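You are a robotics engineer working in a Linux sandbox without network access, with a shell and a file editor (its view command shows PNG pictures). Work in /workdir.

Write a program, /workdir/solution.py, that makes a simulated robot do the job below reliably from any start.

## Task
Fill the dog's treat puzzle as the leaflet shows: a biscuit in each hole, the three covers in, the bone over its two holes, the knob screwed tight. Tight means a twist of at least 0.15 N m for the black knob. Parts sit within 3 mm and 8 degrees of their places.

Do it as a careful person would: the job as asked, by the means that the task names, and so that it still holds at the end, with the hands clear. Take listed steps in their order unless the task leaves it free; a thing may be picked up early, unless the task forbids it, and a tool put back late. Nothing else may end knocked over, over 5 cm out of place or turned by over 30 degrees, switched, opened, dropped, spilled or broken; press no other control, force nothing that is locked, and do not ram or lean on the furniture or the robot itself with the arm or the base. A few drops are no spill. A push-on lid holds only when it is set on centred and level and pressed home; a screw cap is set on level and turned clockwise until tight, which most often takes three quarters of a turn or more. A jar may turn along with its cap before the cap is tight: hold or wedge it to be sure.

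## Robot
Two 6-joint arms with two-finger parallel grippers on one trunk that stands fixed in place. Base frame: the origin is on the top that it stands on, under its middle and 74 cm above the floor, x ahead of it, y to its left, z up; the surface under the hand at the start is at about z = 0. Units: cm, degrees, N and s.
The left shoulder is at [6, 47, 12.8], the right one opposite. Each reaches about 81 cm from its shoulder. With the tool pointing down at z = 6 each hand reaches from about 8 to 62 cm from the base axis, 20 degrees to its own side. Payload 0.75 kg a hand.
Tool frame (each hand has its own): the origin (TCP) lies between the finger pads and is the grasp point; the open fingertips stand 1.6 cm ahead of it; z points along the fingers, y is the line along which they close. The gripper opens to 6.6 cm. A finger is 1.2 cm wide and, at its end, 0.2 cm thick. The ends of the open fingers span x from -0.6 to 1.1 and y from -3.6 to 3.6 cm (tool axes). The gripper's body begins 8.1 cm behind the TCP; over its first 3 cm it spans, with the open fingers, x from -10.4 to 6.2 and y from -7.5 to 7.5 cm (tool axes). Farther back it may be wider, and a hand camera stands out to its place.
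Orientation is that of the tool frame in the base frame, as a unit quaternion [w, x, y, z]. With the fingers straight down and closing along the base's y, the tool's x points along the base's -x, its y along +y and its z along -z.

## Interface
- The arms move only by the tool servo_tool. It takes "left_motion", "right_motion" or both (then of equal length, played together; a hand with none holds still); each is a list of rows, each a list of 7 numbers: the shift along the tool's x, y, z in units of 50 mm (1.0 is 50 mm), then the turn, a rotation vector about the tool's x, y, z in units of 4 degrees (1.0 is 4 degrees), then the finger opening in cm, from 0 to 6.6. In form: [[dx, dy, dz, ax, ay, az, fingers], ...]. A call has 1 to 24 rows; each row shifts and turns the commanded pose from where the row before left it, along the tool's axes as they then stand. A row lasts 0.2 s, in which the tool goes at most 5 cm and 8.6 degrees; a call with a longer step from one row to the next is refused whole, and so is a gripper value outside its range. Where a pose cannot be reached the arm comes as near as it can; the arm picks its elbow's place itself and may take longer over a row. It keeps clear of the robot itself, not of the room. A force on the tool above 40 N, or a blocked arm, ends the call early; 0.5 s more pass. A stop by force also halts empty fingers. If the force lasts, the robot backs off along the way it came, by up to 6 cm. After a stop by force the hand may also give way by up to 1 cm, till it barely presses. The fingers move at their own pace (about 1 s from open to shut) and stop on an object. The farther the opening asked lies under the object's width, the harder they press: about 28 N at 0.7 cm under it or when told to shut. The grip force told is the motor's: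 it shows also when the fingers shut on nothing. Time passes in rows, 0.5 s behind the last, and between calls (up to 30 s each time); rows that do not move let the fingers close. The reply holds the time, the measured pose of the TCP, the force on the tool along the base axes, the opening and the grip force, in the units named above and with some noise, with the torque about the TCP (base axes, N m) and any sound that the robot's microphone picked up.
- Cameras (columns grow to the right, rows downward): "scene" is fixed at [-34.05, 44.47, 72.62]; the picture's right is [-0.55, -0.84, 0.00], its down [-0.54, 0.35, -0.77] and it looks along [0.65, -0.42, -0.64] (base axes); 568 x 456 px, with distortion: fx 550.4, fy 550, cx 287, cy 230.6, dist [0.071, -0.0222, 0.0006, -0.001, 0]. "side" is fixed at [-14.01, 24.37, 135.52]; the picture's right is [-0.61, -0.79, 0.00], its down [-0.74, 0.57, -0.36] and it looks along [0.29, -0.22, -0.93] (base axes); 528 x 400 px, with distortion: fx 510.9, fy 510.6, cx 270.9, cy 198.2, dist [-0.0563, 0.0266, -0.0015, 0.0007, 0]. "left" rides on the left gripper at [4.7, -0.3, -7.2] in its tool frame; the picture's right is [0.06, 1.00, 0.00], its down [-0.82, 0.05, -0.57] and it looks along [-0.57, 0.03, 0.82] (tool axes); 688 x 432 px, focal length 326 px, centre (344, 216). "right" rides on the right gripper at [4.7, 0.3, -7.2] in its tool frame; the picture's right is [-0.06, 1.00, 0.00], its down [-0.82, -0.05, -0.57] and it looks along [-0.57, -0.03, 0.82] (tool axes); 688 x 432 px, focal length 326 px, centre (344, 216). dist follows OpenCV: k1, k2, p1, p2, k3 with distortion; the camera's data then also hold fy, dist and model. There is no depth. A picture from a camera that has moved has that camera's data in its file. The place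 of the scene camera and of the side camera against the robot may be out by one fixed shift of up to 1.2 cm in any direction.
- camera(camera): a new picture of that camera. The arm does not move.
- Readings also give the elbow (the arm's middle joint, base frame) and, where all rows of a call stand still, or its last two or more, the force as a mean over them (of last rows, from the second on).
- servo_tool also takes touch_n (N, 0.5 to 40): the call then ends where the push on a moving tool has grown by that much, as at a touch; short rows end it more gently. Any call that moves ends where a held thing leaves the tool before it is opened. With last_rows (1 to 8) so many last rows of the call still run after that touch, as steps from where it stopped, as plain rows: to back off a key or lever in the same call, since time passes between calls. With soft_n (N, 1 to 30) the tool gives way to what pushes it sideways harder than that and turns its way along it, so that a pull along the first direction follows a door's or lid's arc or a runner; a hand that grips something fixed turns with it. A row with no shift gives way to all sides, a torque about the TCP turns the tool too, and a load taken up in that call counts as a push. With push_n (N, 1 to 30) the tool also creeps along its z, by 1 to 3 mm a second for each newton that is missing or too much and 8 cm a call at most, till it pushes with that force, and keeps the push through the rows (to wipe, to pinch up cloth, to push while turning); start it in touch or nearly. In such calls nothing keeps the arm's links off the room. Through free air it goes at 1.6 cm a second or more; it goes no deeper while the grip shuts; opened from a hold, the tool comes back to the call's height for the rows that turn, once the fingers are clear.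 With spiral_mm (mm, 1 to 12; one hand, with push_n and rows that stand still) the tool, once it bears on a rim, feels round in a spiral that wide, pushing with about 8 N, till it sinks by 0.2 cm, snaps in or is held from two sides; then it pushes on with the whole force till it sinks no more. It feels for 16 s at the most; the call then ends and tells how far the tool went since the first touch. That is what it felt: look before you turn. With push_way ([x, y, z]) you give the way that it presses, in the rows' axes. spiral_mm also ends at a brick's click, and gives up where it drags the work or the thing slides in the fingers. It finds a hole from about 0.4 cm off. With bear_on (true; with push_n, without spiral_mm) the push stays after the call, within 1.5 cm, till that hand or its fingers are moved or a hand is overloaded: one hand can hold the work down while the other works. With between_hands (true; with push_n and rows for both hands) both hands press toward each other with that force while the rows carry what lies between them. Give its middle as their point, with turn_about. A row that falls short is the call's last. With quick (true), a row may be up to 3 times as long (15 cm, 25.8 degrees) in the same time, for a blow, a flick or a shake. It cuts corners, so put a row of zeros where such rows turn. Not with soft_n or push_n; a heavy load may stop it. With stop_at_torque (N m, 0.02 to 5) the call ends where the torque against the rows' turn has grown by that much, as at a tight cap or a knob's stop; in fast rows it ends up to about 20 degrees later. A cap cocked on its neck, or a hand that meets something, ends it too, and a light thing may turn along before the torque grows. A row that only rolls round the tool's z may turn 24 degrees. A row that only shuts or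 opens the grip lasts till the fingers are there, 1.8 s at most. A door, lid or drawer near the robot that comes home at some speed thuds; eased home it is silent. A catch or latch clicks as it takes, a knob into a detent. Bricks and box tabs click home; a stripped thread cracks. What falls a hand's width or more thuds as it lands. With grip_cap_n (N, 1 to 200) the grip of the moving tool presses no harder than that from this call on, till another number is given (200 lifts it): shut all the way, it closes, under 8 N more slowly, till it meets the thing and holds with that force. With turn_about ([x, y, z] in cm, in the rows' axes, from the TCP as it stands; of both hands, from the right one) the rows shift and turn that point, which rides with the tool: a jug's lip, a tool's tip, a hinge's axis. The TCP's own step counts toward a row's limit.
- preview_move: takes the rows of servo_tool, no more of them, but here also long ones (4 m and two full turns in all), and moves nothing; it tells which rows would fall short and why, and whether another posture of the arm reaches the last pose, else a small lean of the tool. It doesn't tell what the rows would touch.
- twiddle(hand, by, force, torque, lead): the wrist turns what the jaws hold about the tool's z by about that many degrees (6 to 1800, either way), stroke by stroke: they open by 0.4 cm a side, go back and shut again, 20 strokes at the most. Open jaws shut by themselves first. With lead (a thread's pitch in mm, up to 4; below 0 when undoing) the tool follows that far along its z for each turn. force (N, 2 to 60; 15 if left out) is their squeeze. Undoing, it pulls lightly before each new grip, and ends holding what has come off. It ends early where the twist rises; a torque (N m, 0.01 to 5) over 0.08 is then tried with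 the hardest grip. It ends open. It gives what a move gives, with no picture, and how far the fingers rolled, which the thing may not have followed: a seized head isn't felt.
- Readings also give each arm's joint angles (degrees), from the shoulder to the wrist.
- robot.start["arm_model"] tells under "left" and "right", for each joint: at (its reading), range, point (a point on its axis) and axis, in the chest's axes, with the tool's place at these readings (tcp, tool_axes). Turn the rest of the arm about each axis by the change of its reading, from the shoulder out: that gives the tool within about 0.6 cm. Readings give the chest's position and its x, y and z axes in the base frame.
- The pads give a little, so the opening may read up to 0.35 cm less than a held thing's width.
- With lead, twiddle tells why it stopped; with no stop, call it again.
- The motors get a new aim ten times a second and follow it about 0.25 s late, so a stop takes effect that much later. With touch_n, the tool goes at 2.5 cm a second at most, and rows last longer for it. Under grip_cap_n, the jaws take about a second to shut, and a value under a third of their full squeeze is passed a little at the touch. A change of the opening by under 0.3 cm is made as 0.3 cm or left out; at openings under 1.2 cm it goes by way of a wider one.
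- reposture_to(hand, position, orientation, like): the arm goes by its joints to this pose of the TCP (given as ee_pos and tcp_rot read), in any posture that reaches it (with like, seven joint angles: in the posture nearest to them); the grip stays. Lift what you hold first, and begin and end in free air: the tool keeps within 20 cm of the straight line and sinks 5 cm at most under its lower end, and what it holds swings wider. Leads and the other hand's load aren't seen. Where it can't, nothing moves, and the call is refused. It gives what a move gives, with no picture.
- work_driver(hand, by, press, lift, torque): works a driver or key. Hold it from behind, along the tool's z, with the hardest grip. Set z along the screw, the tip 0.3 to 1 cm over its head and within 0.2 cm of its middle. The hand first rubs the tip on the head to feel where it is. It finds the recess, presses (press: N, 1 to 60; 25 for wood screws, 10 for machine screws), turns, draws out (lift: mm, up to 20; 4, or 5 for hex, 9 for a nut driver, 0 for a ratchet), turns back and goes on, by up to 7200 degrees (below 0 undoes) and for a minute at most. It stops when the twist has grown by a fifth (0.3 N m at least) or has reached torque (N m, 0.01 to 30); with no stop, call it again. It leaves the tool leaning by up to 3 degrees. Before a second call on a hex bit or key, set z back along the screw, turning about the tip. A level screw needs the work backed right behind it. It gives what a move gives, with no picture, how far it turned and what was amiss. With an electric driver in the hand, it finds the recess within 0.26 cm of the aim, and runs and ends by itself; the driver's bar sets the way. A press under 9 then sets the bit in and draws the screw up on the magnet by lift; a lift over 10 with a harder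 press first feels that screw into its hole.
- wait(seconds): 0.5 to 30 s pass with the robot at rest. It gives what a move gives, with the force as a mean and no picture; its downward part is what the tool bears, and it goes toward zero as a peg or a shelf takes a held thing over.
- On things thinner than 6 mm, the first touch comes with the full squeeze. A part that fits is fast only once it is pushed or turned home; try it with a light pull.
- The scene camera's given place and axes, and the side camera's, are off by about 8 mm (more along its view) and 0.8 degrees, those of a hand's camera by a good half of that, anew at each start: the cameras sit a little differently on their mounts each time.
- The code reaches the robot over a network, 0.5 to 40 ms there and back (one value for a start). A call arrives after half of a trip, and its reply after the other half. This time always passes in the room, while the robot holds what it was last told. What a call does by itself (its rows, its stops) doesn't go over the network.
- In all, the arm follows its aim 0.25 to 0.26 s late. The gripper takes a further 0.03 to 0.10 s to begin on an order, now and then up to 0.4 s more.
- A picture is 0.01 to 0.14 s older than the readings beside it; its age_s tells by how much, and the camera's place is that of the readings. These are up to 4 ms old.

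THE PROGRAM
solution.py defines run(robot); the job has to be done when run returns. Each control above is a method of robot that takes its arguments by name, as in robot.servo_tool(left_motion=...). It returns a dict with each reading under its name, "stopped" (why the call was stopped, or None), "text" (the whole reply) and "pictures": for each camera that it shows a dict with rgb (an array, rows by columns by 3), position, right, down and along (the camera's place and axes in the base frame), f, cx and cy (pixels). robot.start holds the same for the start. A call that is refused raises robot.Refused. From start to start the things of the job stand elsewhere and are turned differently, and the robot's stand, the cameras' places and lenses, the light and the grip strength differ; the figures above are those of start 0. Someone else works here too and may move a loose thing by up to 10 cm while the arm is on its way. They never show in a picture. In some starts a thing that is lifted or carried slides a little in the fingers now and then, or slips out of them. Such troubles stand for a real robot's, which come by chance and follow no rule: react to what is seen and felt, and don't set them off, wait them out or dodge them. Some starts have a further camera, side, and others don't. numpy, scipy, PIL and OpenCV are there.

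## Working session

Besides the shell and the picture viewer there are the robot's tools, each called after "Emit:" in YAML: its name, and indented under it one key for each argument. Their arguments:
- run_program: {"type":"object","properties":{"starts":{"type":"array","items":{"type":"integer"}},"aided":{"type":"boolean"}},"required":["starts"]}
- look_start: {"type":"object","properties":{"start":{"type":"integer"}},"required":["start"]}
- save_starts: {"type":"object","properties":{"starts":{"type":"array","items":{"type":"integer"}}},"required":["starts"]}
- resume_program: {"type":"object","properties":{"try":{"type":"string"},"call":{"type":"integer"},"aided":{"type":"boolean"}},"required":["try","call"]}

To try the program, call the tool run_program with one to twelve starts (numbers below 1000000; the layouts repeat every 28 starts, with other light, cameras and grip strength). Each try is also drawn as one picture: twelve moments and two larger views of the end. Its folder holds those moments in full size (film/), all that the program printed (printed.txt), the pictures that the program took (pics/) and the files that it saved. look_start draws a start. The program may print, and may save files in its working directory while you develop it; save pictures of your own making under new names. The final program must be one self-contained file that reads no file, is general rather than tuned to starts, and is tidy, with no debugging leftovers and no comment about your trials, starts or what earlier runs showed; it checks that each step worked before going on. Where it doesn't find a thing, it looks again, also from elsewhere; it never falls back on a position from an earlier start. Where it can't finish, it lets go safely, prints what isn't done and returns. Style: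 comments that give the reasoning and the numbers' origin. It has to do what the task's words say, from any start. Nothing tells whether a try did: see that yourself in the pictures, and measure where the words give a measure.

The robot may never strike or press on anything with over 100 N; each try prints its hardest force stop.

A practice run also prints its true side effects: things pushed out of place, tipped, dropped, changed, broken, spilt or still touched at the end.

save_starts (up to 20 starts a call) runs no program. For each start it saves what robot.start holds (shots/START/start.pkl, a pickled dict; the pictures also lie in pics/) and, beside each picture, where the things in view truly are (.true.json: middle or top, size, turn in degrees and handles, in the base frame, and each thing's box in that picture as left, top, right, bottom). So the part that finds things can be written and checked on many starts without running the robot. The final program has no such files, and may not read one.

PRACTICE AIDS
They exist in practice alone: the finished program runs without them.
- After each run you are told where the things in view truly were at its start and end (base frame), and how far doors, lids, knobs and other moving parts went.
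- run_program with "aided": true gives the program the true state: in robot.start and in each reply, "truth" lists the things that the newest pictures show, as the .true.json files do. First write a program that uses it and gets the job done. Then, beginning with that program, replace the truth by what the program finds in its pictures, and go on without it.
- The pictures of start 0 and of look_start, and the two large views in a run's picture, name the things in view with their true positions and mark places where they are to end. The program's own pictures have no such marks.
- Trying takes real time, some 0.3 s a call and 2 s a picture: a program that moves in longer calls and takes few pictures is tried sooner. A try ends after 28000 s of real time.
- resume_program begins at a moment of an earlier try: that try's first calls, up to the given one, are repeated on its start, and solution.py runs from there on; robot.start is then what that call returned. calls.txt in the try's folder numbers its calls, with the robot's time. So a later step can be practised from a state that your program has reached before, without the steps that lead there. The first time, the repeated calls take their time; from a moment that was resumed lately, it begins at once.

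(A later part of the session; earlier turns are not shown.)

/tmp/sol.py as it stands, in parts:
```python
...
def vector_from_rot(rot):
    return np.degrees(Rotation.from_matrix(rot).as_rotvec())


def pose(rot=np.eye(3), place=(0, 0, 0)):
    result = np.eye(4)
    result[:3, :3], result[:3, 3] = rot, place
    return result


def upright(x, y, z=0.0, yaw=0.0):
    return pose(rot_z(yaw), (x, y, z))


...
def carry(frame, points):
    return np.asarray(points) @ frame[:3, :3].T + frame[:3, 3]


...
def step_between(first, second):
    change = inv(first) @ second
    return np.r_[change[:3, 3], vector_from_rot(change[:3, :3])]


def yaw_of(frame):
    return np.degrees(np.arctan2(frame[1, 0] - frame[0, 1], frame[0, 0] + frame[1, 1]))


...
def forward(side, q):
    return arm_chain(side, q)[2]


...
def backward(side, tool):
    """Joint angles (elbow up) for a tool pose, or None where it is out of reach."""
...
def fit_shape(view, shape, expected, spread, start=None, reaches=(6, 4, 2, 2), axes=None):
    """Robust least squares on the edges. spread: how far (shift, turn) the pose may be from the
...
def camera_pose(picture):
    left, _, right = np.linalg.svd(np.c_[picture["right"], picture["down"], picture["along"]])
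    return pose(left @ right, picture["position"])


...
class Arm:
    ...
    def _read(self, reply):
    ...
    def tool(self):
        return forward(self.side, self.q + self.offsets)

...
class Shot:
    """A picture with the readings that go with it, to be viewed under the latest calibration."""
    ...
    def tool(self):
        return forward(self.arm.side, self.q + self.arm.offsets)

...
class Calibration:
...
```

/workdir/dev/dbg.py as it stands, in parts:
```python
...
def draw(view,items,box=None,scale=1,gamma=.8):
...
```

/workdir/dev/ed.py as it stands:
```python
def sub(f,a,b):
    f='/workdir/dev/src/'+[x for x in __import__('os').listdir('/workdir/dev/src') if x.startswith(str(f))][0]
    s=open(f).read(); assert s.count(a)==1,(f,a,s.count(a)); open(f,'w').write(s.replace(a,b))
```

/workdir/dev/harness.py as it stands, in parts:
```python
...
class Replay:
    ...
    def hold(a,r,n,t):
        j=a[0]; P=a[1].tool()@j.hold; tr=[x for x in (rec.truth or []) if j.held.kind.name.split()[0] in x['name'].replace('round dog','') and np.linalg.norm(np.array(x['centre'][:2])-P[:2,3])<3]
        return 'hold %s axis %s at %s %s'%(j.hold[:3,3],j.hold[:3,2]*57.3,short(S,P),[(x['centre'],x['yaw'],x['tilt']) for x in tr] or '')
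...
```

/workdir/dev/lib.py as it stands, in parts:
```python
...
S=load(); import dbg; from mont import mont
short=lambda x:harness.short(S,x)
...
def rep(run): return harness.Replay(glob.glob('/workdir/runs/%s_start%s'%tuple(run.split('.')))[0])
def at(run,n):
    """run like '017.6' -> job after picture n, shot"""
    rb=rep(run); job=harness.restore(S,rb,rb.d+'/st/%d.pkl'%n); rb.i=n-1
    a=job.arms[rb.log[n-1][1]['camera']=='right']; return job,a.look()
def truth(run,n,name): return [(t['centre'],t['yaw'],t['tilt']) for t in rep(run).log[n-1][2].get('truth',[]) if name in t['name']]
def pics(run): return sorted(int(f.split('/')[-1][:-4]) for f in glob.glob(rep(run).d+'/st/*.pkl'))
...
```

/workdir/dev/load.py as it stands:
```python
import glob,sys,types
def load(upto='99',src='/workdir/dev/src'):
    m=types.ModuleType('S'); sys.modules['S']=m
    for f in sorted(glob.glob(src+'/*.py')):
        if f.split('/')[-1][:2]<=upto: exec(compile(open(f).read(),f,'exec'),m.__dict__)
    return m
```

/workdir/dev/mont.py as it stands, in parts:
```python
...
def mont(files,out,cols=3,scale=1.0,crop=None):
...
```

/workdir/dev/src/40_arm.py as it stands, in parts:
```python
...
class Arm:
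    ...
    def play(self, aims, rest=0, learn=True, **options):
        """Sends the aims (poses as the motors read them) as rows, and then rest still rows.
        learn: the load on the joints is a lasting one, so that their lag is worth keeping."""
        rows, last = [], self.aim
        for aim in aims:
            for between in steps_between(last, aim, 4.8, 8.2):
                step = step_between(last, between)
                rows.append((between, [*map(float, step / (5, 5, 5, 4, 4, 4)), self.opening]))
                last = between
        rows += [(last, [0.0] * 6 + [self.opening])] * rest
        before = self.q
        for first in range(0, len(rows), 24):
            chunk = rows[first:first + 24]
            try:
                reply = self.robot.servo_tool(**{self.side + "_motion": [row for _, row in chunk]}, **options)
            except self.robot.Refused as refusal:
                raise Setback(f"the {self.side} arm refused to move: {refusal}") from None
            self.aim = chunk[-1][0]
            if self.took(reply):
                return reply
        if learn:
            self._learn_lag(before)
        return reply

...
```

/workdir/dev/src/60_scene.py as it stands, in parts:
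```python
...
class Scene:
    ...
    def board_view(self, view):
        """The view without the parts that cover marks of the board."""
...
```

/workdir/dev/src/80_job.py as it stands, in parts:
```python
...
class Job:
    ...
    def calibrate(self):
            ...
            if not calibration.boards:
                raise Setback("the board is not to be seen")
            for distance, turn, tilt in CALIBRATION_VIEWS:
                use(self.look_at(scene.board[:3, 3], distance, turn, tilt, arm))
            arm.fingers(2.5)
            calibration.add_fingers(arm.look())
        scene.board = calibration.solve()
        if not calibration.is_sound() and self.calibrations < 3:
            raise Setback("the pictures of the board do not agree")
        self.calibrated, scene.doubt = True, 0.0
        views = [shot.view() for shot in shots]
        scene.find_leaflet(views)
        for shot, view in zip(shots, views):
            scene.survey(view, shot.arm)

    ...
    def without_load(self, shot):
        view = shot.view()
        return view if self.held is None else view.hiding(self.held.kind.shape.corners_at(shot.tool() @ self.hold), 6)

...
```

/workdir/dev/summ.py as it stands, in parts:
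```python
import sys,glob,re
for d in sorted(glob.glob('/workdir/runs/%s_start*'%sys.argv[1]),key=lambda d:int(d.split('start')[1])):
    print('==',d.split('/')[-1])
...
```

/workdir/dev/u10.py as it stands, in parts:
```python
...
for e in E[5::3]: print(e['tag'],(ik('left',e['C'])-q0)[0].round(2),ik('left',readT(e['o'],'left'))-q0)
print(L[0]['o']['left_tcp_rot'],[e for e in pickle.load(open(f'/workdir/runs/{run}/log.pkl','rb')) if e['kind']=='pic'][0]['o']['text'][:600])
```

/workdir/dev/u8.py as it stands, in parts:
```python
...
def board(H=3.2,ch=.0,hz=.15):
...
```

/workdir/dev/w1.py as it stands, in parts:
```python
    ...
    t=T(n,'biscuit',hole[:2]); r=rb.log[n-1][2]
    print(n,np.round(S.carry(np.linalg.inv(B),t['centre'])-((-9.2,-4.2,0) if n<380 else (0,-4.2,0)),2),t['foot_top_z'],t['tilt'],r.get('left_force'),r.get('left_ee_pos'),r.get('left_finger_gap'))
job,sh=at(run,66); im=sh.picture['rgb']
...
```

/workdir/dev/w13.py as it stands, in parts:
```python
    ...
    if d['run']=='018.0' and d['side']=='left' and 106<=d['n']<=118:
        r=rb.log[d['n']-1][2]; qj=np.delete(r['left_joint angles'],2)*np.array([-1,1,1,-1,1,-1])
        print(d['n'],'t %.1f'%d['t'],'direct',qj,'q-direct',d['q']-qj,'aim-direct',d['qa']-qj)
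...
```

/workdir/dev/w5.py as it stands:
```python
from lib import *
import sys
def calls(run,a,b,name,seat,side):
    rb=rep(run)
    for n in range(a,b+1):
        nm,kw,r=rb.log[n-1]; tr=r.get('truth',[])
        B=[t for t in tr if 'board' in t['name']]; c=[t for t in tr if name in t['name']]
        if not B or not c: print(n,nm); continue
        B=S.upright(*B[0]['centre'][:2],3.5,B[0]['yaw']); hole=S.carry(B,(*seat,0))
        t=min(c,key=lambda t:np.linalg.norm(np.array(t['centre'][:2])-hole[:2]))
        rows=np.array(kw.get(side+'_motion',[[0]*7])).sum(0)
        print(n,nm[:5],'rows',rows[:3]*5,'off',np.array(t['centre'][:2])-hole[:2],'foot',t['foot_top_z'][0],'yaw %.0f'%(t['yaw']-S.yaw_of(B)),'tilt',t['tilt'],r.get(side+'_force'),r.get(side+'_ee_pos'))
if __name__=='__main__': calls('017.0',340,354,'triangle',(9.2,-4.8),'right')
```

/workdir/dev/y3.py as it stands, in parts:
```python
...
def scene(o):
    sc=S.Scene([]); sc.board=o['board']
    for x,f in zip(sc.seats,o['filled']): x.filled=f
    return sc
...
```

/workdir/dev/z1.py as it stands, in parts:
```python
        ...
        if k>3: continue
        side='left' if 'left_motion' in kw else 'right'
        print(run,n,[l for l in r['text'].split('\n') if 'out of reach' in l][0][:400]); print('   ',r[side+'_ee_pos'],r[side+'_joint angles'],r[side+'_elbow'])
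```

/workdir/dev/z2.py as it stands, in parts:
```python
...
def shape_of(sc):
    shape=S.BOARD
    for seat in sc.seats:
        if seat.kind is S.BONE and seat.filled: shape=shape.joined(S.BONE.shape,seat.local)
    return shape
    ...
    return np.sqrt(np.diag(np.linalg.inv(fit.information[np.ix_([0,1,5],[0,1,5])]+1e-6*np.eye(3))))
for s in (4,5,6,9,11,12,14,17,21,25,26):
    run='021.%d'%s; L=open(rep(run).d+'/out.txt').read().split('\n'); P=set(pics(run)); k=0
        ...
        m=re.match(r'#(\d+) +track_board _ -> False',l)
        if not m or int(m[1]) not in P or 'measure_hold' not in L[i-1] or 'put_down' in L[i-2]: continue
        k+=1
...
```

```bash
cd /workdir/dev; cat > z3.py <<'E'
from lib import *
from z2 import shape_of
E
sed -i 's/^for s in (4,5,6,9,11,12,14,17,21,25,26):/for s in (4,5,6,9,11,12,14,17,21,25,26) if __name__=="__main__" else ():/' z2.py
cat >> z3.py <<'E'
ims=[]
for n in (386,491,395):
    job,sh=at('021.12',n); sc=job.scene; v=sc.board_view(job.without_load(sh)); shape=shape_of(sc)
    E=S.upright(*sc.board[:2,3],3.5,S.yaw_of(sc.board)); sp=[0.5, 0.5, 0.12, 0.3, 0.3, 1.5]
    f1=S.fit_shape(v,shape,E,sp,reaches=(28,22,16,10,6,4,2,2))
    print(truth('021.12',n,'board'),truth('021.12',n,'bone'),short(f1))
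    if n!=395: ims+=[(dbg.draw(v,[(shape,T)]),str(n)) for T in (E,f1.pose)]
mont(ims,'/workdir/view/m1.png',2,1.2)
E
OMP_NUM_THREADS=1 python z3.py; grep -n "bone" ../runs/021_start12/out.txt | grep -E "seat_miss|measure|lower|insert" | cut -c1-170 | tail -5
```

```text
[([34.6, 7.1, 3.2], -95.0, 0)] [([39.6, 6.7, 4.3], -99.0, 0)] fit[34.97 7.30 3.53|-94.7 0.1] s0.49 n48
[([34.6, 7.1, 3.2], -95.0, 0)] [([39.6, 6.7, 4.3], -99.0, 0)] fit[34.92 7.57 3.45|-99.2 0.1] s0.68 n60
[([34.6, 7.1, 3.2], -95.0, 0)] [([39.6, 6.7, 4.3], -99.0, 0)] fit[34.92 7.28 3.53|-94.5 0.0] s0.43 n44
114:#133     seat_miss _ first biscuit under the bone -> fit[-0.07 -0.03 -0.11|-0.0 2.9] s0.81 n52 
132:#153    insert L second biscuit under the bone _ -> True 
135:#157     seat_miss _ second biscuit under the bone -> fit[-0.02 -0.14 -0.93|-0.0 9.4] s0.72 n46 
254:#366    insert L bone _ -> True 
257:#370     seat_miss _ bone -> fit[-0.27 -0.30 -0.05|-3.9 1.5] s0.77 n85 
```

View /workdir/view/m1.png

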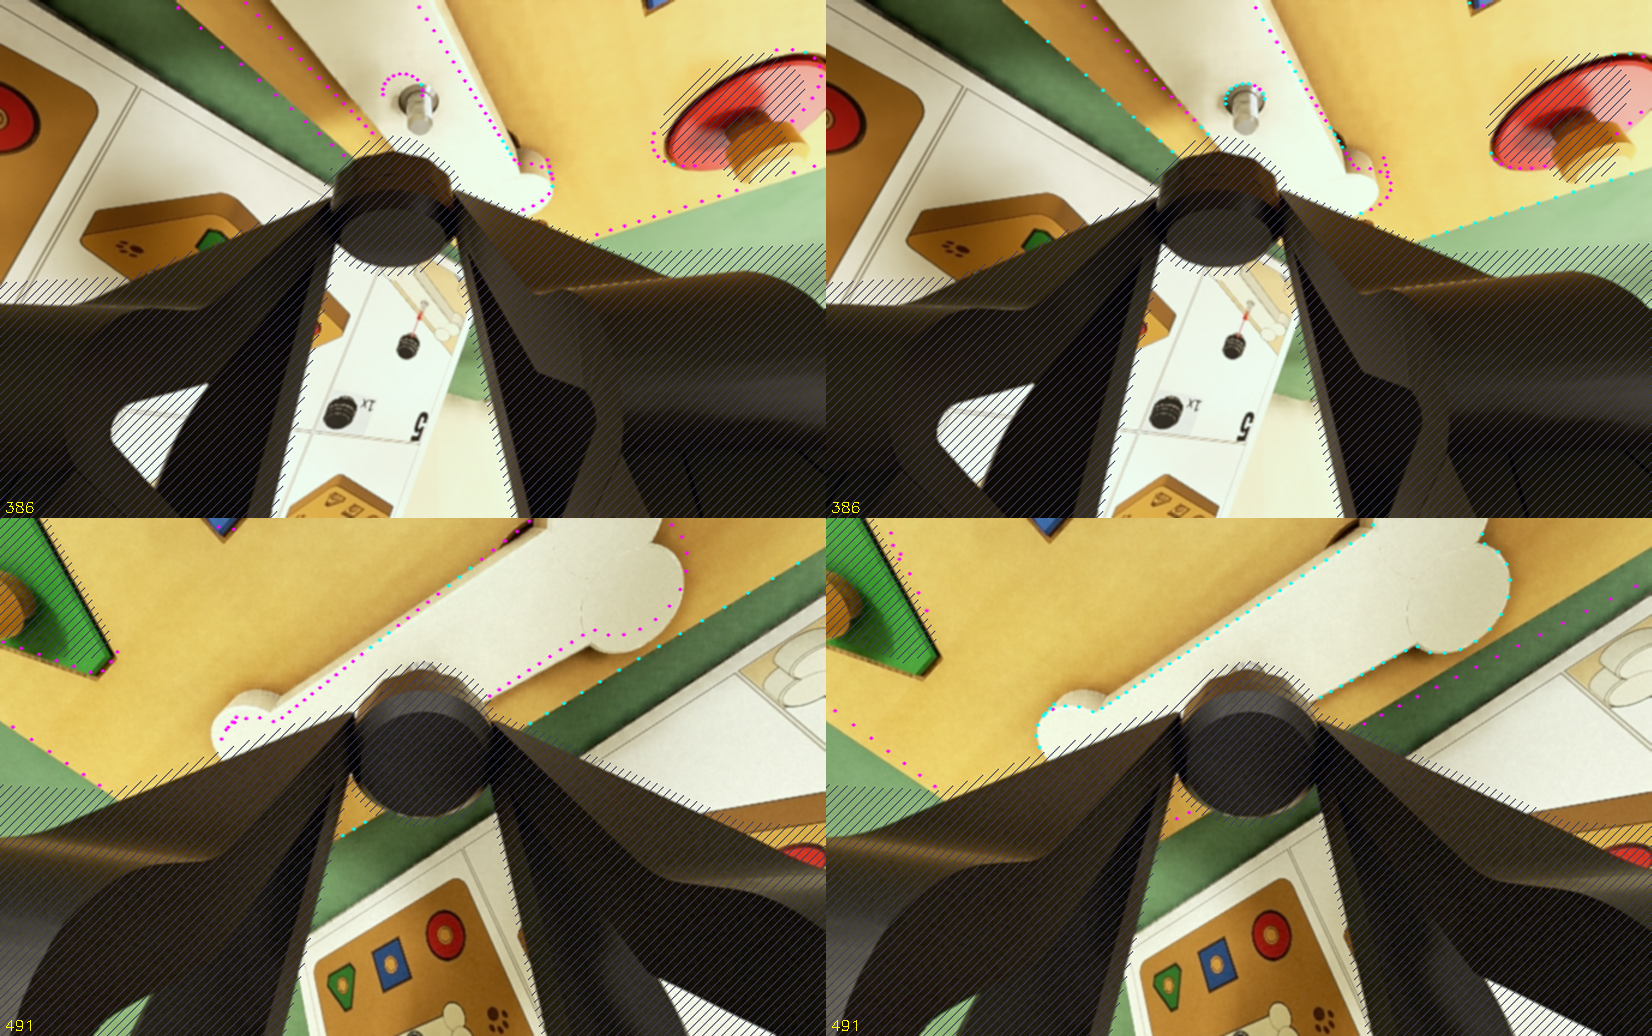

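```bash
cd /workdir/dev; cat > z4.py <<'E'
from lib import *
import re,sys
def ctx(L,n):
    c=[l for l in L if (m:=re.match(r'#(\d+) t\d+ +(\w+)',l)) and int(m[1])<n and m[2] in ('take','put_in','tighten','put_down','search','inspect')]
    return ' '.join(c[-1].split()[2:7])[:40] if c else ''
for d in sorted(glob.glob('/workdir/runs/%s_start*'%sys.argv[1])):
    run=sys.argv[1]+'.'+d.split('start')[1]; rb=rep(run); L=open(d+'/out.txt').read().split('\n'); last=None; out=[]
    for n,(nm,kw,r) in enumerate(rb.log,1):
        B=[t for t in r.get('truth',[]) if 'board' in t['name']]
        if not B: continue
        b=np.r_[B[0]['centre'][:2],B[0]['yaw']]
        if last is not None and (np.linalg.norm((b-last)[:2])>.15 or abs(b[2]-last[2])>1.1): out.append('%d %s %s F%.0f'%(n,ctx(L,n),b-last,max(np.linalg.norm(r.get(s+'_force',[0])) for s in S.SHOULDER))); last=b
        if last is None: last=b
    print(run,*out[:8],sep='\n   ')
E
OMP_NUM_THREADS=1 python z4.py 021; sed -n '/^#3[3-7][0-9] /p' ../runs/021_start12/out.txt | cut -c1-170 | grep -v track_board| tail -22
```

```text
021.11
021.12
   364 put_in L bone _ [-0.3  0.3  1. ] F21
   365 put_in L bone _ [0.  0.2 0. ] F10
021.14
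021.16
021.17
   505 tighten [-0.2  0.2  1. ] F3
021.21
   362 tighten [-0.1 -0.2 -1. ] F2
   391 tighten [-0.1 -0.2  0. ] F1
   413 tighten [-0.1 -0.2  0. ] F8
021.25
   140 put_in L first biscuit under [-0.1  0.4  1. ] F5
021.26
021.4
021.5
   270 put_in L bone _ [-0.4  0.5  1. ] F18
   311 tighten [ 0.  -0.2 -1. ] F2
   342 tighten [-0.2 -0.3 -1. ] F5
   352 tighten [-0.1 -0.2 -1. ] F6
021.6
021.9
   346 tighten [-0.1  0.2  1. ] F15
   357 tighten [-0.1  0.2  1. ] F7
#331    sight L bone[39.83 50.67 -0.05|73.8 0.0] 0.80 -> None 
#332    settle [39.85 50.7   1.28] 0.15 0.30 [0.3  0.   1.39] -> True 1 calls miss [-0.08  0.1   0.01]
#333    settle [39.85 50.7   0.78] 0.08 0.10 [0.3  0.   1.39] -> True 1 calls miss [-0.    0.02 -0.04]
#334    fingers 0 200 -> None gap 3.49
#336 t465 put_in L bone _
#336 t465  line_up L bone _
#340     measure_hold _ -> True hold [0.17 0.02 2.34] axis [ -0.69  -0.16 -57.3 ] at [40.20 6.64 8.30|-95.2 1.1] [([39.9, 6.5, 9.2], -96.0, 1)]
#344     settle [40.13  6.35  7.14] 0.10 0.20 [0.17 0.02 2.34] -> True 3 calls miss [-0.06  0.04  0.01]
#345     measure_hold _ -> True hold [0.22 0.02 2.34] axis [ -0.5   -0.13 -57.3 ] at [40.22 6.61 7.14|-95.7 0.3] [([40.0, 6.5, 8.0], -96.0, 0)]
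#349     settle [40.14  6.33  6.62] 0.06 0.12 [0.22 0.02 2.34] -> True 4 calls miss [-0.04 -0.03 -0.03]
#351     lower L [40.15  6.33  5.82] -> True 2 calls miss [ 0.01  0.07 -0.08] F [ 4.8 -4.8  1.3]
#356     settle [40.15  6.33  5.22] 0.06 0.12 [0.22 0.02 2.34] -> True 5 calls miss [-0.    0.04 -0.05]
#366     lower L [40.15  6.33  3.47] -> True 10 calls miss [ 0.26 -0.21 -0.08] F [-11.5   8.    1.3]
#366    insert L bone _ -> True 
#367    fingers 4.60 -> None gap 4.61
#370     seat_miss _ bone -> fit[-0.27 -0.30 -0.05|-3.9 1.5] s0.77 n85 
#370    check_seat _ bone -> True 
#370   plan_fetch knob -> (knob[45.88 -25.80 -0.03|0.0 0.0] move(4.8 right tilt 24 turn 120)[40.15 6.33 5.12|-95.4 0.2] True) cpu 0.2
#370 t501 take R knob[45.88 -25.80 -0.03|0.0 0.0] [-0.25 -0.15 2.70|30.0 156.0]
#373    sight R knob[45.88 -25.80 -0.03|0.0 0.0] 2.00 -> None 
#375    sight R knob[46.02 -25.23 0.07|0.0 0.0] 0.80 -> None 
#376    settle [ 45.98 -25.25   1.88] 0.15 0.30 [0.3  0.   1.39] -> True 1 calls miss [ 0.03 -0.1  -0.01]
```

```bash
cd /workdir/dev; cat > z5.py <<'E'
from lib import *
from w5 import calls
calls('021.12',344,368,'bone',(0,5),'left')
print(); calls('021.5',259,272,'bone',(0,5),'left')
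E
OMP_NUM_THREADS=1 python z5.py | sed 's/servo //; s/  */ /g'; grep -E "^#(340|345) " ../runs/021_start12/out.txt | cut -c1-120
```

```text
344 rows [ 0.14 0.02 -0.2 ] off [0.13 0.42] foot 7.2 yaw 0 tilt 0 [8.9, -11.8, -1.5] [40.02, 6.78, 9.45]
345 camer rows [0 0 0] off [0.13 0.42] foot 7.2 yaw 0 tilt 0 None None
346 rows [-0.34 -0.25 0.83] off [0.03 0.42] foot 6.7 yaw 0 tilt 0 [7.6, -9.0, 0.0] [40.0, 6.83, 8.97]
347 rows [-0.27 0.22 0.46] off [0.13 0.42] foot 6.7 yaw 0 tilt 1 [-6.4, 7.5, -3.4] [40.04, 6.78, 8.96]
348 rows [ 0.17 -0.36 -0.52] off [0.13 0.42] foot 6.7 yaw 0 tilt 1 [7.1, -6.4, -0.4] [40.03, 6.79, 8.97]
349 rows [-0.05 -0.05 0.02] off [0.03 0.42] foot 6.7 yaw 0 tilt 1 [6.5, -6.4, -1.1] [40.0, 6.78, 8.97]
350 rows [-0.03 0.02 0.58] off [0.03 0.32] foot 6.3 yaw 0 tilt 1 [7.9, -6.5, 0.2] [39.98, 6.79, 8.56]
351 rows [-0.02 0.03 0.62] off [0.03 0.32] foot 5.9 yaw 0 tilt 1 [4.8, -4.8, 1.3] [39.94, 6.7, 8.22]
352 rows [0.38 0.34 0.98] off [0.03 0.22] foot 5.3 yaw 0 tilt 1 [2.1, -3.1, 1.7] [40.0, 6.63, 7.72]
353 rows [ 0.12 -0.06 -0.14] off [-0.07 0.32] foot 5.1 yaw 0 tilt 1 [5.0, -6.8, 1.3] [39.91, 6.72, 7.49]
354 rows [-0.17 0.29 -0.05] off [-0.07 0.32] foot 5.2 yaw 0 tilt 1 [-9.4, 9.0, -2.2] [39.89, 6.71, 7.54]
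355 rows [ 0.07 0.05 -0.01] off [0.03 0.32] foot 5.3 yaw 0 tilt 1 [-9.4, 10.1, -1.9] [39.92, 6.68, 7.64]
356 rows [ 0.29 -0.21 -0.32] off [0.03 0.32] foot 5.2 yaw 0 tilt 1 [7.1, -9.7, 0.0] [39.96, 6.74, 7.59]
357 rows [0.06 0.03 0.47] off [-0.07 0.32] foot 4.9 yaw 0 tilt 1 [6.7, -9.1, 2.2] [39.94, 6.73, 7.3]
358 rows [0.08 0.03 0.46] off [-0.07 0.22] foot 4.8 yaw -1 tilt 2 [5.8, -10.0, 6.1] [39.92, 6.67, 7.24]
359 rows [0.14 0.06 0.41] off [0.03 0.22] foot 4.7 yaw -1 tilt 2 [5.5, -9.0, 7.4] [39.98, 6.6, 7.17]
360 rows [ 0.22 -0.12 -0.11] off [0.03 0.12] foot 4.6 yaw -1 tilt 3 [8.1, -13.7, 3.4] [39.96, 6.6, 7.13]
361 rows [0.2 0.01 0.33] off [0.03 0.12] foot 4.5 yaw -1 tilt 3 [8.1, -12.2, 7.1] [39.95, 6.61, 7.12]
362 rows [-0.04 -0.39 -0.01] off [-0.07 0.22] foot 4.5 yaw -1 tilt 3 [9.5, -12.6, 5.9] [39.86, 6.67, 7.14]
363 rows [0.4 0.29 0.44] off [-0.07 0.22] foot 4.4 yaw -1 tilt 4 [7.8, -13.1, 8.7] [39.86, 6.68, 7.13]
364 rows [-0.09 -0.28 0.07] off [0.02 0.14] foot 3.5 yaw -2 tilt 3 [12.9, -16.7, 1.5] [39.69, 6.95, 6.1]
365 rows [-0.14 0.76 -0.19] off [-0.08 0.04] foot 3.7 yaw -2 tilt 2 [-8.6, 3.2, -3.1] [39.62, 7.05, 6.13]
366 rows [-0.15 0.34 0.33] off [0.02 0.04] foot 3.5 yaw -2 tilt 1 [-11.5, 8.0, 1.3] [39.71, 7.0, 5.88]
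367 rows [0. 0. 0.] off [0.02 0.04] foot 3.5 yaw -4 tilt 0 [-9.2, 8.7, 0.0] [40.3, 7.51, 5.75]
368 rows [ 0.01 0.04 -3.67] off [0.02 0.04] foot 3.5 yaw -4 tilt 0 [0.0, -0.2, -3.7] [40.64, 7.88, 8.0]

259 rows [ 0.07 -0. 1. ] off [-0.1 0.17] foot 5.2 yaw 0 tilt 1 [3.8, -5.4, 1.1] [33.34, 1.39, 7.6]
260 rows [0.3 0.35 0.42] off [-0.1 0.17] foot 5.0 yaw -1 tilt 1 [1.8, -4.6, 1.0] [33.4, 1.38, 7.39]
261 rows [-0.15 -0.4 0.3 ] off [0. 0.07] foot 4.7 yaw -1 tilt 1 [7.3, -11.8, 4.9] [33.44, 1.27, 7.22]
262 rows [0.36 0.3 0.15] off [0. 0.07] foot 4.7 yaw -1 tilt 2 [6.5, -11.6, 5.6] [33.44, 1.28, 7.21]
263 rows [ 0.15 -0.07 0.34] off [0. 0.07] foot 4.6 yaw -1 tilt 2 [4.6, -11.6, 8.0] [33.43, 1.29, 7.21]
264 rows [-0.02 -0.48 0.06] off [ 0. -0.03] foot 3.5 yaw -1 tilt 4 [11.2, -17.9, 1.6] [33.37, 1.33, 6.36]
265 rows [0.32 0.31 0.32] off [ 0. -0.03] foot 3.5 yaw -1 tilt 4 [9.4, -19.4, 3.9] [33.36, 1.35, 6.36]
266 rows [ 0.14 -0.03 0.22] off [0. 0.07] foot 3.5 yaw -1 tilt 4 [10.4, -20.2, 4.4] [33.35, 1.38, 6.36]
267 rows [0.11 0. 0.4 ] off [0. 0.07] foot 3.5 yaw -1 tilt 4 [8.8, -19.4, 6.2] [33.38, 1.38, 6.35]
268 rows [ 0.14 -0.05 0.18] off [0. 0.07] foot 3.4 yaw -1 tilt 4 [11.0, -20.6, 6.5] [33.38, 1.39, 6.35]
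269 rows [ 0.12 -0.03 0.33] off [0. 0.07] foot 3.4 yaw -1 tilt 4 [10.0, -19.9, 9.3] [33.37, 1.41, 6.34]
270 rows [-0.06 -0.44 0.06] off [ 0. -0.01] foot 3.5 yaw -2 tilt 1 [8.6, -13.4, 8.8] [33.08, 1.89, 5.8]
271 rows [0. 0. 0.] off [0. 0.09] foot 3.5 yaw -2 tilt 0 [5.6, -9.1, 5.2] [33.01, 2.28, 5.5]
272 rows [-0.13 -0.02 -2.66] off [ 0. -0.01] foot 3.5 yaw 1 tilt 0 [0.2, 0.3, -4.7] [32.55, 3.08, 6.21]
#340     measure_hold _ -> True hold [0.17 0.02 2.34] axis [ -0.69  -0.16 -57.3 ] at [40.20 6.64 8.30|-95.2 1.1] [([39.9
#340     track_board _ -> True [35.17 6.82 3.52|-95.4 0.2]
#345     measure_hold _ -> True hold [0.22 0.02 2.34] axis [ -0.5   -0.13 -57.3 ] at [40.22 6.61 7.14|-95.7 0.3] [([40.0
#345     track_board _ -> True [35.17 6.80 3.51|-95.4 0.2]
```

```bash
cd /workdir/dev; cat > z6.py <<'E'
from lib import *
job,sh=at('021.12',345); a=sh.arm; r=rep('021.12').log[343][2]
print(r['left_joint angles'],r['left_ee_pos'],r['left_tcp_rot']); print(a.q,sh.q,a.offsets); print(short(a.tool),short(sh.tool()))
print(S.step_between(a.read_pose,S.camera_pose(sh.picture)@np.linalg.inv(a.given_mount)),S.step_between(a.read_pose,S.forward('left',a.q)))
print({k:v for k,v in rep('021.12').log[344][2].items() if k not in('pictures','truth')})
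# statistics: picture pose against last reading
R=[]
for s in (5,6,9,12,17,21,25,26):
    run='021.%d'%s; rb=rep(run)
    for n in pics(run):
        if rb.log[n-2][0]!='servo_tool': continue
        job,sh=at(run,n); a=sh.arm; kw=rb.log[n-2][1]
        if a.side+'_motion' not in kw: continue
        rows=np.array(kw[a.side+'_motion']); still=int((abs(rows[-2:,:6]).sum(1)==0).sum())
        d=S.carry(sh.tool(),S.PAD)-S.carry(a.tool,S.PAD); R.append((still,np.linalg.norm(d),s,n,*(sh.q-a.q)))
R=np.array(R)
for k in (0,1,2): print(k,(R[:,0]==k).sum(),np.percentile(R[R[:,0]==k,1],[50,75,90,97,100]))
print(R[np.argsort(-R[:,1])[:8]])
E
OMP_NUM_THREADS=1 python z6.py
```

```text
[48.2, 38.2, 0.0, 58.2, 4.0, 84.8, -47.9] [40.02, 6.78, 9.45] [-0.01, 0.741, 0.671, -0.035]
[-48.25  38.2   58.16  -4.02  84.76  47.9 ] [-48.07  37.73  58.97  -4.02  84.4   48.  ] [-1.6   0.07 -0.25  3.44 -1.39 -1.87]
[40.16 6.18 9.47|-109.3 179.3] [40.19 6.42 9.48|-104.9 179.3]
[ 0.25 -0.01 -0.03 -0.04 -0.02 -0.04] [ 0.   -0.   -0.   -0.01  0.01  0.07]
{'stopped': None, 'text': 'taken', 'taken': ''}
0 83 [0.12 0.16 0.18 0.2  0.25]
1 279 [0.11 0.16 0.19 0.22 0.27]
2 580 [0.12 0.16 0.18 0.23 0.29]
[[  2.     0.29  12.    19.     0.28  -0.44   0.64  -0.01  -0.25   0.23]
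 [  2.     0.28  12.    21.     0.26  -0.36   0.58   0.02  -0.2    0.2 ]
 [  2.     0.28   5.    19.     0.03  -0.58   1.07   0.04  -0.39   0.01]
 [  1.     0.27  21.    11.    -0.15  -0.43   0.55  -0.12  -0.12  -0.12]
 [  2.     0.27  25.    17.     0.16   0.61  -0.98   0.15   0.45  -0.02]
 [  2.     0.27  21.    19.    -0.16  -0.66   1.19  -0.15  -0.56  -0.14]
 [  2.     0.26  21.    21.    -0.14  -0.63   1.13  -0.21  -0.52  -0.13]
 [  1.     0.26   9.   362.    -0.03  -0.51   0.9    0.07  -0.32  -0.1 ]]
```

```bash
cd /workdir/dev; cat > z7.py <<'E'
from lib import *
for s in (5,12,21):
    run='021.%d'%s; rb=rep(run)
    for side in S.SHOULDER:
        a=S.Arm(rb,side); R=[]
        for n,(nm,kw,r) in enumerate(rb.log):
            if nm=='servo_tool': a._read(r)
            elif kw.get('camera')==side:
                C=S.camera_pose(r['pictures'][side]); T=C@np.linalg.inv(a.given_mount)
                nx=rb.log[n+1][2] if n+1<len(rb.log) else {}
                R.append((n+1,*S.step_between(a.read_pose,T),*(T[:3,3]-a.read_pose[:3,3]),a.gap,r['pictures'][side].get('age_s',0),*a.q))
        R=np.array(R)
        print(s,side,'mean',R[:,1:10].mean(0),'sd',R[:,1:10].std(0))
        if s==12 and side=='left': print(R[:24]); print({k:v for k,v in rb.start['pictures']['left'].items() if k!='rgb'})
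E
OMP_NUM_THREADS=1 python z7.py
```

```text
5 left mean [ 0.11 -0.07  0.03  0.01  0.08 -0.01 -0.1   0.08 -0.04] sd [0.04 0.05 0.02 0.04 0.05 0.04 0.03 0.07 0.01]
5 right mean [-0.05  0.04 -0.    0.02 -0.    0.04 -0.06  0.    0.01] sd [0.05 0.04 0.02 0.05 0.06 0.05 0.04 0.05 0.02]
12 left mean [ 0.12  0.04 -0.02 -0.07 -0.01 -0.02 -0.04  0.12  0.02] sd [0.05 0.03 0.02 0.05 0.05 0.05 0.03 0.05 0.02]
[[  4.     0.06   0.06   0.    -0.07   0.05   0.03  -0.02   0.08  -0.02   6.59   0.04 -60.01 -17.77 104.91  11.5   73.09 -31.4 ]
 [  6.     0.16   0.04   0.    -0.13  -0.03   0.    -0.06   0.15   0.     6.59   0.03 -53.07  24.03  46.93  -1.89 111.31   0.  ]
 [  8.     0.02   0.01   0.03  -0.04  -0.05   0.08  -0.01   0.01  -0.03   6.59   0.02 -70.97   8.98  78.29  13.62  87.9  -67.4 ]
 [ 11.     0.24  -0.02  -0.04   0.    -0.03   0.08   0.03   0.24  -0.04   6.59   0.05 -33.81  11.49  75.35 -20.31  88.56  70.  ]
 [ 13.     0.18   0.03  -0.02  -0.04   0.08  -0.06  -0.02   0.18   0.03   6.59   0.04 -51.56  28.31  52.04  -2.78 103.33  23.  ]
 [ 15.    -0.01  -0.01  -0.03  -0.12  -0.09  -0.03   0.02  -0.01   0.03   6.59   0.05 -54.02  26.84  58.97  -3.41  96.11 -70.3 ]
 [ 17.     0.15   0.04  -0.01  -0.09  -0.02   0.01  -0.05   0.14  -0.05   6.59   0.04 -51.92   1.71 104.53  -3.71  53.02   2.3 ]
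 [ 19.     0.28  -0.06  -0.06  -0.01  -0.08  -0.09   0.09   0.27   0.05   6.59   0.04 -51.1   29.97  59.61  -3.6   92.37  67.8 ]
 [ 21.     0.27  -0.05  -0.02  -0.04   0.02  -0.07   0.09   0.26   0.01   2.56   0.03 -51.12  29.96  59.57  -3.61  92.59  67.8 ]
 [ 44.     0.18   0.02  -0.01   0.05  -0.01  -0.04  -0.05   0.17   0.01   6.55   0.05 -70.02 -39.31 147.16  -2.23  72.38  -0.4 ]
 [ 46.     0.2    0.04  -0.04  -0.1   -0.01  -0.01  -0.04   0.2    0.04   4.03   0.05 -68.81 -29.69 155.17  -3.11  57.16   1.1 ]
 [ 53.     0.14   0.06  -0.03  -0.06   0.01  -0.    -0.05   0.14   0.03   2.23   0.05 -48.12  13.76  95.82  -4.01  74.39  -1.3 ]
 [ 56.     0.16   0.06  -0.03  -0.02   0.02  -0.02  -0.06   0.15   0.05   2.23   0.05 -47.77  21.03  93.49  -4.19  75.98  -1.3 ]
 [ 63.     0.16   0.06  -0.02  -0.08   0.01  -0.03  -0.06   0.15   0.05   6.59   0.04 -47.73  20.89  87.57  -4.31  84.18  -1.2 ]
 [ 66.     0.12   0.06  -0.01  -0.03   0.02  -0.04  -0.06   0.12   0.01   6.59   0.04 -41.7   -7.29 122.35  -3.5   66.36  -1.2 ]
 [ 68.     0.16   0.05  -0.04  -0.03   0.01  -0.    -0.09   0.14   0.05   4.21   0.04 -41.52   0.14 127.92  -3.61  54.19  -1.2 ]
 [ 75.     0.14   0.08  -0.03  -0.06  -0.05  -0.12  -0.01   0.16   0.03   2.27   0.03 -56.    26.22  76.91  -3.3   80.4   -0.8 ]
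 [ 79.     0.16   0.05   0.01  -0.03   0.04  -0.1   -0.06   0.16   0.02   2.27   0.05 -56.32  33.52  72.98  -3.41  83.78  -0.6 ]
 [ 85.     0.18   0.08  -0.02  -0.03   0.05  -0.04  -0.03   0.18   0.05   6.59   0.03 -56.37  34.69  65.48  -3.49  92.39  -0.7 ]
 [ 88.     0.11   0.03  -0.03  -0.07  -0.05  -0.06  -0.08   0.08   0.03   6.59   0.03 -27.37   1.69 111.59  -4.39  67.7    3.1 ]
 [ 90.     0.11   0.05  -0.02  -0.02  -0.    -0.02  -0.07   0.09   0.02   4.46   0.02 -27.96   8.52 116.57  -3.23  56.67   2.2 ]
 [ 97.     0.21   0.08   0.01  -0.03  -0.02  -0.02  -0.02   0.22  -0.01   2.23   0.03 -63.04  42.74  48.32  -2.31  91.69   2.3 ]
 [100.     0.15   0.06  -0.    -0.08  -0.01  -0.06  -0.01   0.17   0.     2.23   0.04 -62.98  42.52  56.12  -2.99  83.5    2.8 ]
 [108.     0.18   0.04  -0.05  -0.03  -0.    -0.12  -0.03   0.18   0.06   6.55   0.04 -62.97  42.37  50.63  -2.99  89.69   3.1 ]]
{'position': array([27.89, 13.66, 29.32]), 'right': array([-0.06,  1.  ,  0.02]), 'down': array([0.82, 0.04, 0.57]), 'along': array([ 0.56,  0.05, -0.82]), 'f': 326.4, 'cx': 344.0, 'cy': 216.0, 'age_s': 0.041}
12 right mean [-0.07  0.03 -0.01  0.09  0.02 -0.02 -0.01  0.06  0.03] sd [0.04 0.03 0.02 0.05 0.05 0.05 0.05 0.04 0.02]
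21 left mean [ 0.   -0.14 -0.02  0.11 -0.05  0.05 -0.14 -0.02  0.02] sd [0.04 0.07 0.02 0.06 0.05 0.05 0.07 0.04 0.02]
21 right mean [ 0.03  0.07  0.01 -0.09  0.02 -0.03 -0.06 -0.06 -0.01] sd [0.06 0.05 0.02 0.06 0.05 0.04 0.05 0.05 0.02]
```

```bash
cd /workdir/dev; cat > z8.py <<'E'
from lib import *
from scipy.spatial.transform import Rotation as Ro
np.set_printoptions(precision=3)
def raw(r,side):
    sign=-1 if side=='left' else 1
    return np.delete(r[side+'_joint angles'],2)*np.array([sign,1,1,sign,1,sign])
def fit(Rs,d):
    A=np.vstack([np.c_[np.eye(3),R] for R in Rs]); x=np.linalg.lstsq(A,d.ravel(),rcond=None)[0]
    return 'base %s tool %s res %s'%(x[:3],x[3:],(d.ravel()-A@x).reshape(-1,3).std(0))
for s in (5,12,21):
    run='021.%d'%s; rb=rep(run); print(rb.start['chest position'],rb.start['chest axes'],[r['chest position'] for _,_,r in rb.log[:5] if 'chest position' in r])
    for side in S.SHOULDER:
        a=S.Arm(rb,side); T=[];P=[];C=[];last=rb.start
        for n,(nm,kw,r) in enumerate(rb.log):
            if nm=='servo_tool':
                a._read(r); last=r
                if side+'_motion' in kw: T.append((S.forward(side,raw(r,side)),a.read_pose))
            elif kw.get('camera')==side: C.append((S.forward(side,raw(last,side)),a.read_pose,S.camera_pose(r['pictures'][side])))
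        T=np.array(T); C=np.array(C)
        print(s,side,'tcp-fk',fit(T[:,0,:3,:3],T[:,1,:3,3]-T[:,0,:3,3]))
        print('        rot',fit(T[:,0,:3,:3],np.array([S.vector_from_rot(b[:3,:3]@f[:3,:3].T) for f,b in T])))
        print('     cam-fk',fit(C[:,0,:3,:3],C[:,2,:3,3]-C[:,0,:3,3]))
        print('    cam-tcp',fit(C[:,1,:3,:3],C[:,2,:3,3]-C[:,1,:3,3]))
E
OMP_NUM_THREADS=1 python z8.py
```

```text
[-0.01, 0.01, 12.79] [[1.0, 0.0, 0.0], [0.0, 1.0, 0.0], [0.0, 0.0, 1.0]] [[-0.01, 0.01, 12.79], [-0.01, 0.01, 12.79], [-0.01, 0.01, 12.79], [-0.01, 0.01, 12.79]]
5 left tcp-fk base [-0.013 -0.003 -0.021] tool [-0.016  0.011 -0.017] res [0.025 0.021 0.029]
        rot base [0.003 0.039 0.082] tool [-0.017 -0.065  0.048] res [0.057 0.052 0.053]
     cam-fk base [0.023 0.124 0.011] tool [ 4.738 -0.287 -7.171] res [0.021 0.021 0.024]
    cam-tcp base [0.022 0.129 0.036] tool [ 4.745 -0.285 -7.148] res [0.017 0.017 0.016]
5 right tcp-fk base [0.003 0.003 0.002] tool [-0.006  0.002  0.009] res [0.026 0.022 0.03 ]
        rot base [-0.003  0.006  0.065] tool [ 0.004 -0.047  0.114] res [0.067 0.052 0.06 ]
     cam-fk base [-0.071 -0.03  -0.043] tool [ 4.746  0.293 -7.152] res [0.021 0.02  0.03 ]
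    cam-tcp base [-0.072 -0.034 -0.053] tool [ 4.75   0.289 -7.171] res [0.015 0.017 0.016]
[0.0, -0.01, 12.82] [[1.0, 0.0, 0.0], [0.0, 1.0, 0.0], [0.0, 0.0, 1.0]] [[0.0, -0.01, 12.82], [0.0, -0.01, 12.82], [0.0, -0.01, 12.82], [0.0, -0.01, 12.82]]
12 left tcp-fk base [-0.002 -0.002 -0.009] tool [-0.011 -0.002 -0.005] res [0.024 0.022 0.028]
        rot base [ 0.004  0.007 -0.01 ] tool [-0.    -0.055 -0.056] res [0.061 0.058 0.062]
     cam-fk base [0.091 0.092 0.053] tool [ 4.751 -0.282 -7.131] res [0.023 0.02  0.029]
    cam-tcp base [0.095 0.099 0.053] tool [ 4.754 -0.283 -7.142] res [0.018 0.017 0.016]
12 right tcp-fk base [0.003 0.004 0.004] tool [-0.01  -0.004  0.003] res [0.026 0.021 0.032]
        rot base [ 0.008 -0.003 -0.041] tool [-0.01  -0.054  0.021] res [0.068 0.061 0.062]
     cam-fk base [-0.088  0.004 -0.034] tool [ 4.743  0.286 -7.138] res [0.025 0.019 0.035]
    cam-tcp base [-0.088  0.009 -0.045] tool [ 4.75   0.28  -7.158] res [0.019 0.018 0.016]
[-0.0, -0.0, 12.8] [[1.0, 0.0, 0.0], [0.0, 1.0, 0.0], [0.0, 0.0, 1.0]] [[-0.0, -0.0, 12.8], [-0.0, -0.0, 12.8], [-0.0, -0.0, 12.8], [-0.0, -0.0, 12.8]]
21 left tcp-fk base [ 0.002  0.002 -0.01 ] tool [-0.01  -0.005 -0.006] res [0.029 0.021 0.031]
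        rot base [0.009 0.    0.001] tool [ 0.006 -0.055 -0.042] res [0.066 0.05  0.055]
     cam-fk base [-0.089  0.095  0.018] tool [ 4.748 -0.294 -7.169] res [0.025 0.018 0.026]
    cam-tcp base [-0.1    0.096  0.046] tool [ 4.748 -0.279 -7.146] res [0.013 0.016 0.016]
21 right tcp-fk base [-0.     0.006 -0.01 ] tool [-0.009 -0.002 -0.012] res [0.024 0.023 0.028]
        rot base [-0.007 -0.003 -0.015] tool [-0.001 -0.049  0.025] res [0.06  0.058 0.058]
     cam-fk base [-0.011 -0.083 -0.041] tool [ 4.749  0.287 -7.151] res [0.019 0.017 0.027]
    cam-tcp base [-0.019 -0.086 -0.064] tool [ 4.747  0.285 -7.179] res [0.018 0.014 0.019]
```

```bash
cd /workdir/dev; cat > z9.py <<'E'
# replay calibration with the current source; compare with truth
import harness,glob,sys,io,contextlib,numpy as np
from load import load
for s in sys.argv[2:]:
    S=load(); rb=harness.Replay(glob.glob('/workdir/runs/%s_start%s'%(sys.argv[1],s))[0]); job=S.Job(rb); cal=[]
    f=S.Calibration.solve
    def g(c): cal[:]=[c]; return f(c)
    S.Calibration.solve=g
    # feed the recorded calls regardless of the rows
    class Loose:
        Refused=Exception
        def __init__(s): s.last=None
        def servo_tool(s,**k):
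            while rb.log[rb.i][0]=='servo_tool':
                s.last=rb.servo_tool()
                for a in job.arms: a._read(s.last)
            return {**s.last,'stopped':None,'text':''}
        def camera(s,**k): return rb.camera()
    L=Loose()
    for a in job.arms: a.robot=L
    try: job.calibrate()
    except BaseException as e: print('exc',repr(e))
    T={}
    for _,_,r in rb.log[:rb.i]:
        for t in r.get('truth',[]): T[(t['name'],*np.round(np.array(t['centre'][:2])/3))]=t
    B=[t for t in T.values() if 'board' in t['name']][-1]
    E=[min((th.pose[:2,3]-t['centre'][:2] for t in T.values() if 'board' not in t['name']),key=np.linalg.norm) for th in job.scene.loose if th.kind is not S.TRIANGLE_COVER]
    print(s,'cost %.1f n %d'%(cal[0].cost,len(cal[0].boards)),'board err',job.scene.board[:2,3]-B['centre'][:2],'parts',len(E),'mean',np.mean(E,0),'sd',np.std(E,0),job.arms[0].offsets)
E
OMP_NUM_THREADS=1 python z9.py 021 4 5 12 21 
cat > e.py <<'E'
from ed import sub
sub(40,'''        picture = self.robot.camera(camera=self.side)["pictures"][self.side]
        q = backward(self.side, camera_pose(picture) @ inv(self.given_mount))
        return Shot(self, picture, self.q if q is None else q, self.gap)
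''','''        """The arm is at rest, so its last readings hold. The camera's place as given with the
        picture is not used: it is off by a shift that does not turn with the hand."""
        return Shot(self, self.robot.camera(camera=self.side)["pictures"][self.side], self.q, self.gap)
''')
E
python e.py; OMP_NUM_THREADS=1 python z9.py 021 4 5 12 21; sed -n '/^#32[3-9] /p' ../runs/021_start6/out.txt | cut -c1-150|head -8;  sed -n '/^#3[89][0-9] /p' ../runs/021_start9/out.txt | cut -c1-150 | tail -12 | head -7
```

```text
4 cost 49.4 n 16 board err [ 0.37 -0.05] parts 7 mean [ 0.53 -0.45] sd [0.59 0.39] [-2.49  0.5  -0.68  5.23 -2.79 -2.21]
5 cost 41.3 n 16 board err [-0.34  0.39] parts 9 mean [-0.42  0.45] sd [0.17 0.18] [-0.82  0.09  0.2   2.93  0.96 -0.36]
12 cost 49.7 n 16 board err [0.3  0.17] parts 8 mean [0.26 0.2 ] sd [0.19 0.1 ] [-1.6   0.07 -0.25  3.44 -1.39 -1.87]
21 cost 43.2 n 16 board err [-0.35  0.08] parts 9 mean [-0.35  0.3 ] sd [0.16 0.35] [-0.74 -0.31  0.25  1.6  -0.3  -0.09]
4 cost 51.0 n 16 board err [ 0.42 -0.05] parts 7 mean [ 0.62 -0.45] sd [0.6  0.43] [-2.46  0.5  -0.81  5.2  -2.65 -2.17]
5 cost 29.9 n 16 board err [-0.2   0.35] parts 9 mean [-0.28  0.43] sd [0.16 0.17] [-0.66  0.15  0.15  2.98  1.02 -0.23]
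12 cost 35.3 n 16 board err [0.31 0.12] parts 8 mean [0.25 0.16] sd [0.17 0.09] [-1.51 -0.01 -0.15  3.5  -1.44 -1.78]
21 cost 35.5 n 16 board err [-0.16  0.05] parts 9 mean [-0.15  0.27] sd [0.16 0.36] [-0.65 -0.29  0.13  1.58 -0.18  0.03]
#323     settle [35.79  4.95  6.59] 0.06 0.12 [0.76 0.04 2.62] -> True 2 calls miss [ 0.01 -0.01 -0.08]
#326     lower R [35.79  4.95  5.77] -> True 3 calls miss [ 0.11  0.06 -0.1 ] F [1.3 2.7 4.6]
#326    insert R knob _ -> True 
#328    fingers 4.20 -> None gap 4.16
#329 SETBACK in put_in: a pose is out of the right arm's reach
#329 t418 find_lost 
#329 t418  search knob [35.68  4.89  5.88]
#385     settle [37.    6.61  6.57] 0.10 0.15 [0.3  0.   1.39] -> True 2 calls miss [ 0.03  0.09 -0.03]
#385    wind_back L [36.97 6.78 5.41|0.0 0.0] -> ([36.91 6.90 5.42|0.0 0.0] 320.00) 
#386    fingers 0 200 -> None gap 3.06
#389    fingers 4.80 -> None gap 4.76
#390 SETBACK in wind_back: a pose is out of the left arm's reach
#392 t538 tighten 
```

```bash
cd /workdir/dev; cat > z10.py <<'E'
from lib import *
for run,ns,side in (('021.6',(326,327,328,329),'right'),('021.9',(319,320,385,388,389,390),None),('021.17',(104,105,106,107,431,432),None)):
    rb=rep(run)
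    for n in ns:
        nm,kw,r=rb.log[n-1]
        if nm!='servo_tool': continue
        sd='left' if 'left_motion' in kw else 'right'
        print(run,n,sd,len(kw[sd+'_motion']),r[sd+'_ee_pos'],r[sd+'_joint angles'],r['stopped'])
E
OMP_NUM_THREADS=1 python z10.py; sed -n '/^#9[4-9] /p;/^#10[0-7] /p' ../runs/021_start17/out.txt | cut -c1-170 | grep -v settle | tail -8
```

```text
021.6 326 right 1 [35.51, 5.27, 8.55] [60.2, 40.2, 0.0, 58.3, 1.0, 62.7, -0.7] None
021.6 327 right 10 [35.5, 5.4, 8.32] [66.0, 57.1, 0.0, 26.6, -16.5, 91.4, 74.8] None
021.6 328 right 2 [35.51, 5.55, 7.97] [66.0, 57.4, 0.0, 26.5, -16.3, 91.0, 75.0] None
021.6 329 right 7 [32.91, 6.34, 9.88] [68.7, 58.8, 0.0, 20.2, -16.7, 97.0, 76.0] None
021.9 319 right 2 [36.94, 6.82, 8.82] [64.4, 57.3, 0.0, 25.2, -13.5, 86.7, 51.4] None
021.9 320 right 5 [36.11, 6.63, 10.88] [65.0, 60.3, 0.0, 15.2, -13.5, 94.7, 50.5] None
021.9 385 left 1 [37.01, 6.94, 7.65] [53.4, 34.0, 0.0, 69.0, -3.0, 77.9, 163.3] None
021.9 388 left 19 [37.03, 7.0, 7.55] [53.2, 33.6, 0.0, 70.0, -2.6, 76.7, -156.6] None
021.9 389 left 2 [37.02, 7.02, 7.56] [53.2, 33.6, 0.0, 70.0, -2.6, 76.8, -156.7] None
021.9 390 left 1 [37.0, 7.07, 7.59] [53.2, 33.6, 0.0, 69.9, -2.6, 77.1, -156.7] None
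021.17 104 left 3 [20.73, 27.91, 3.73] [54.7, -7.2, 0.0, 138.1, -3.7, 51.2, 3.2] None
021.17 105 left 4 [20.95, 27.92, 11.3] [54.7, -16.1, 0.0, 129.8, -3.7, 68.4, 3.5] None
021.17 106 left 13 [37.83, 0.22, 9.74] [57.3, 54.5, 0.0, 27.3, -4.3, 101.1, -2.4] None
021.17 431 right 2 [28.05, 10.82, 9.09] [73.6, 55.0, 0.0, 29.3, -14.1, 84.4, 53.2] None
021.17 432 right 5 [27.5, 10.88, 12.17] [74.2, 59.6, 0.0, 14.3, -14.2, 94.5, 51.5] None
#96    sight L biscuit[20.16 28.25 -0.09|0.0 0.0] 2.00 -> None 
#98    sight L biscuit[20.14 28.27 -0.07|0.0 0.0] 0.80 -> None 
#103    fingers 0 12 -> None gap 2.23
#105 t163 put_in L biscuit under the triangle cover _
#105 t163  line_up L biscuit under the triangle cover _
#107     measure_hold _ -> True hold [0.15 0.03 2.33] axis [  9.37   0.08 -56.53] at [37.55 0.71 7.67|-8.5 6.5] [([37.7, 0.8, 8.2], 89.0, 2)]
#107     track_board _ -> True [28.22 5.31 3.51|1.0 0.0]
#107 SETBACK in line_up: a pose is out of the left arm's reach
```

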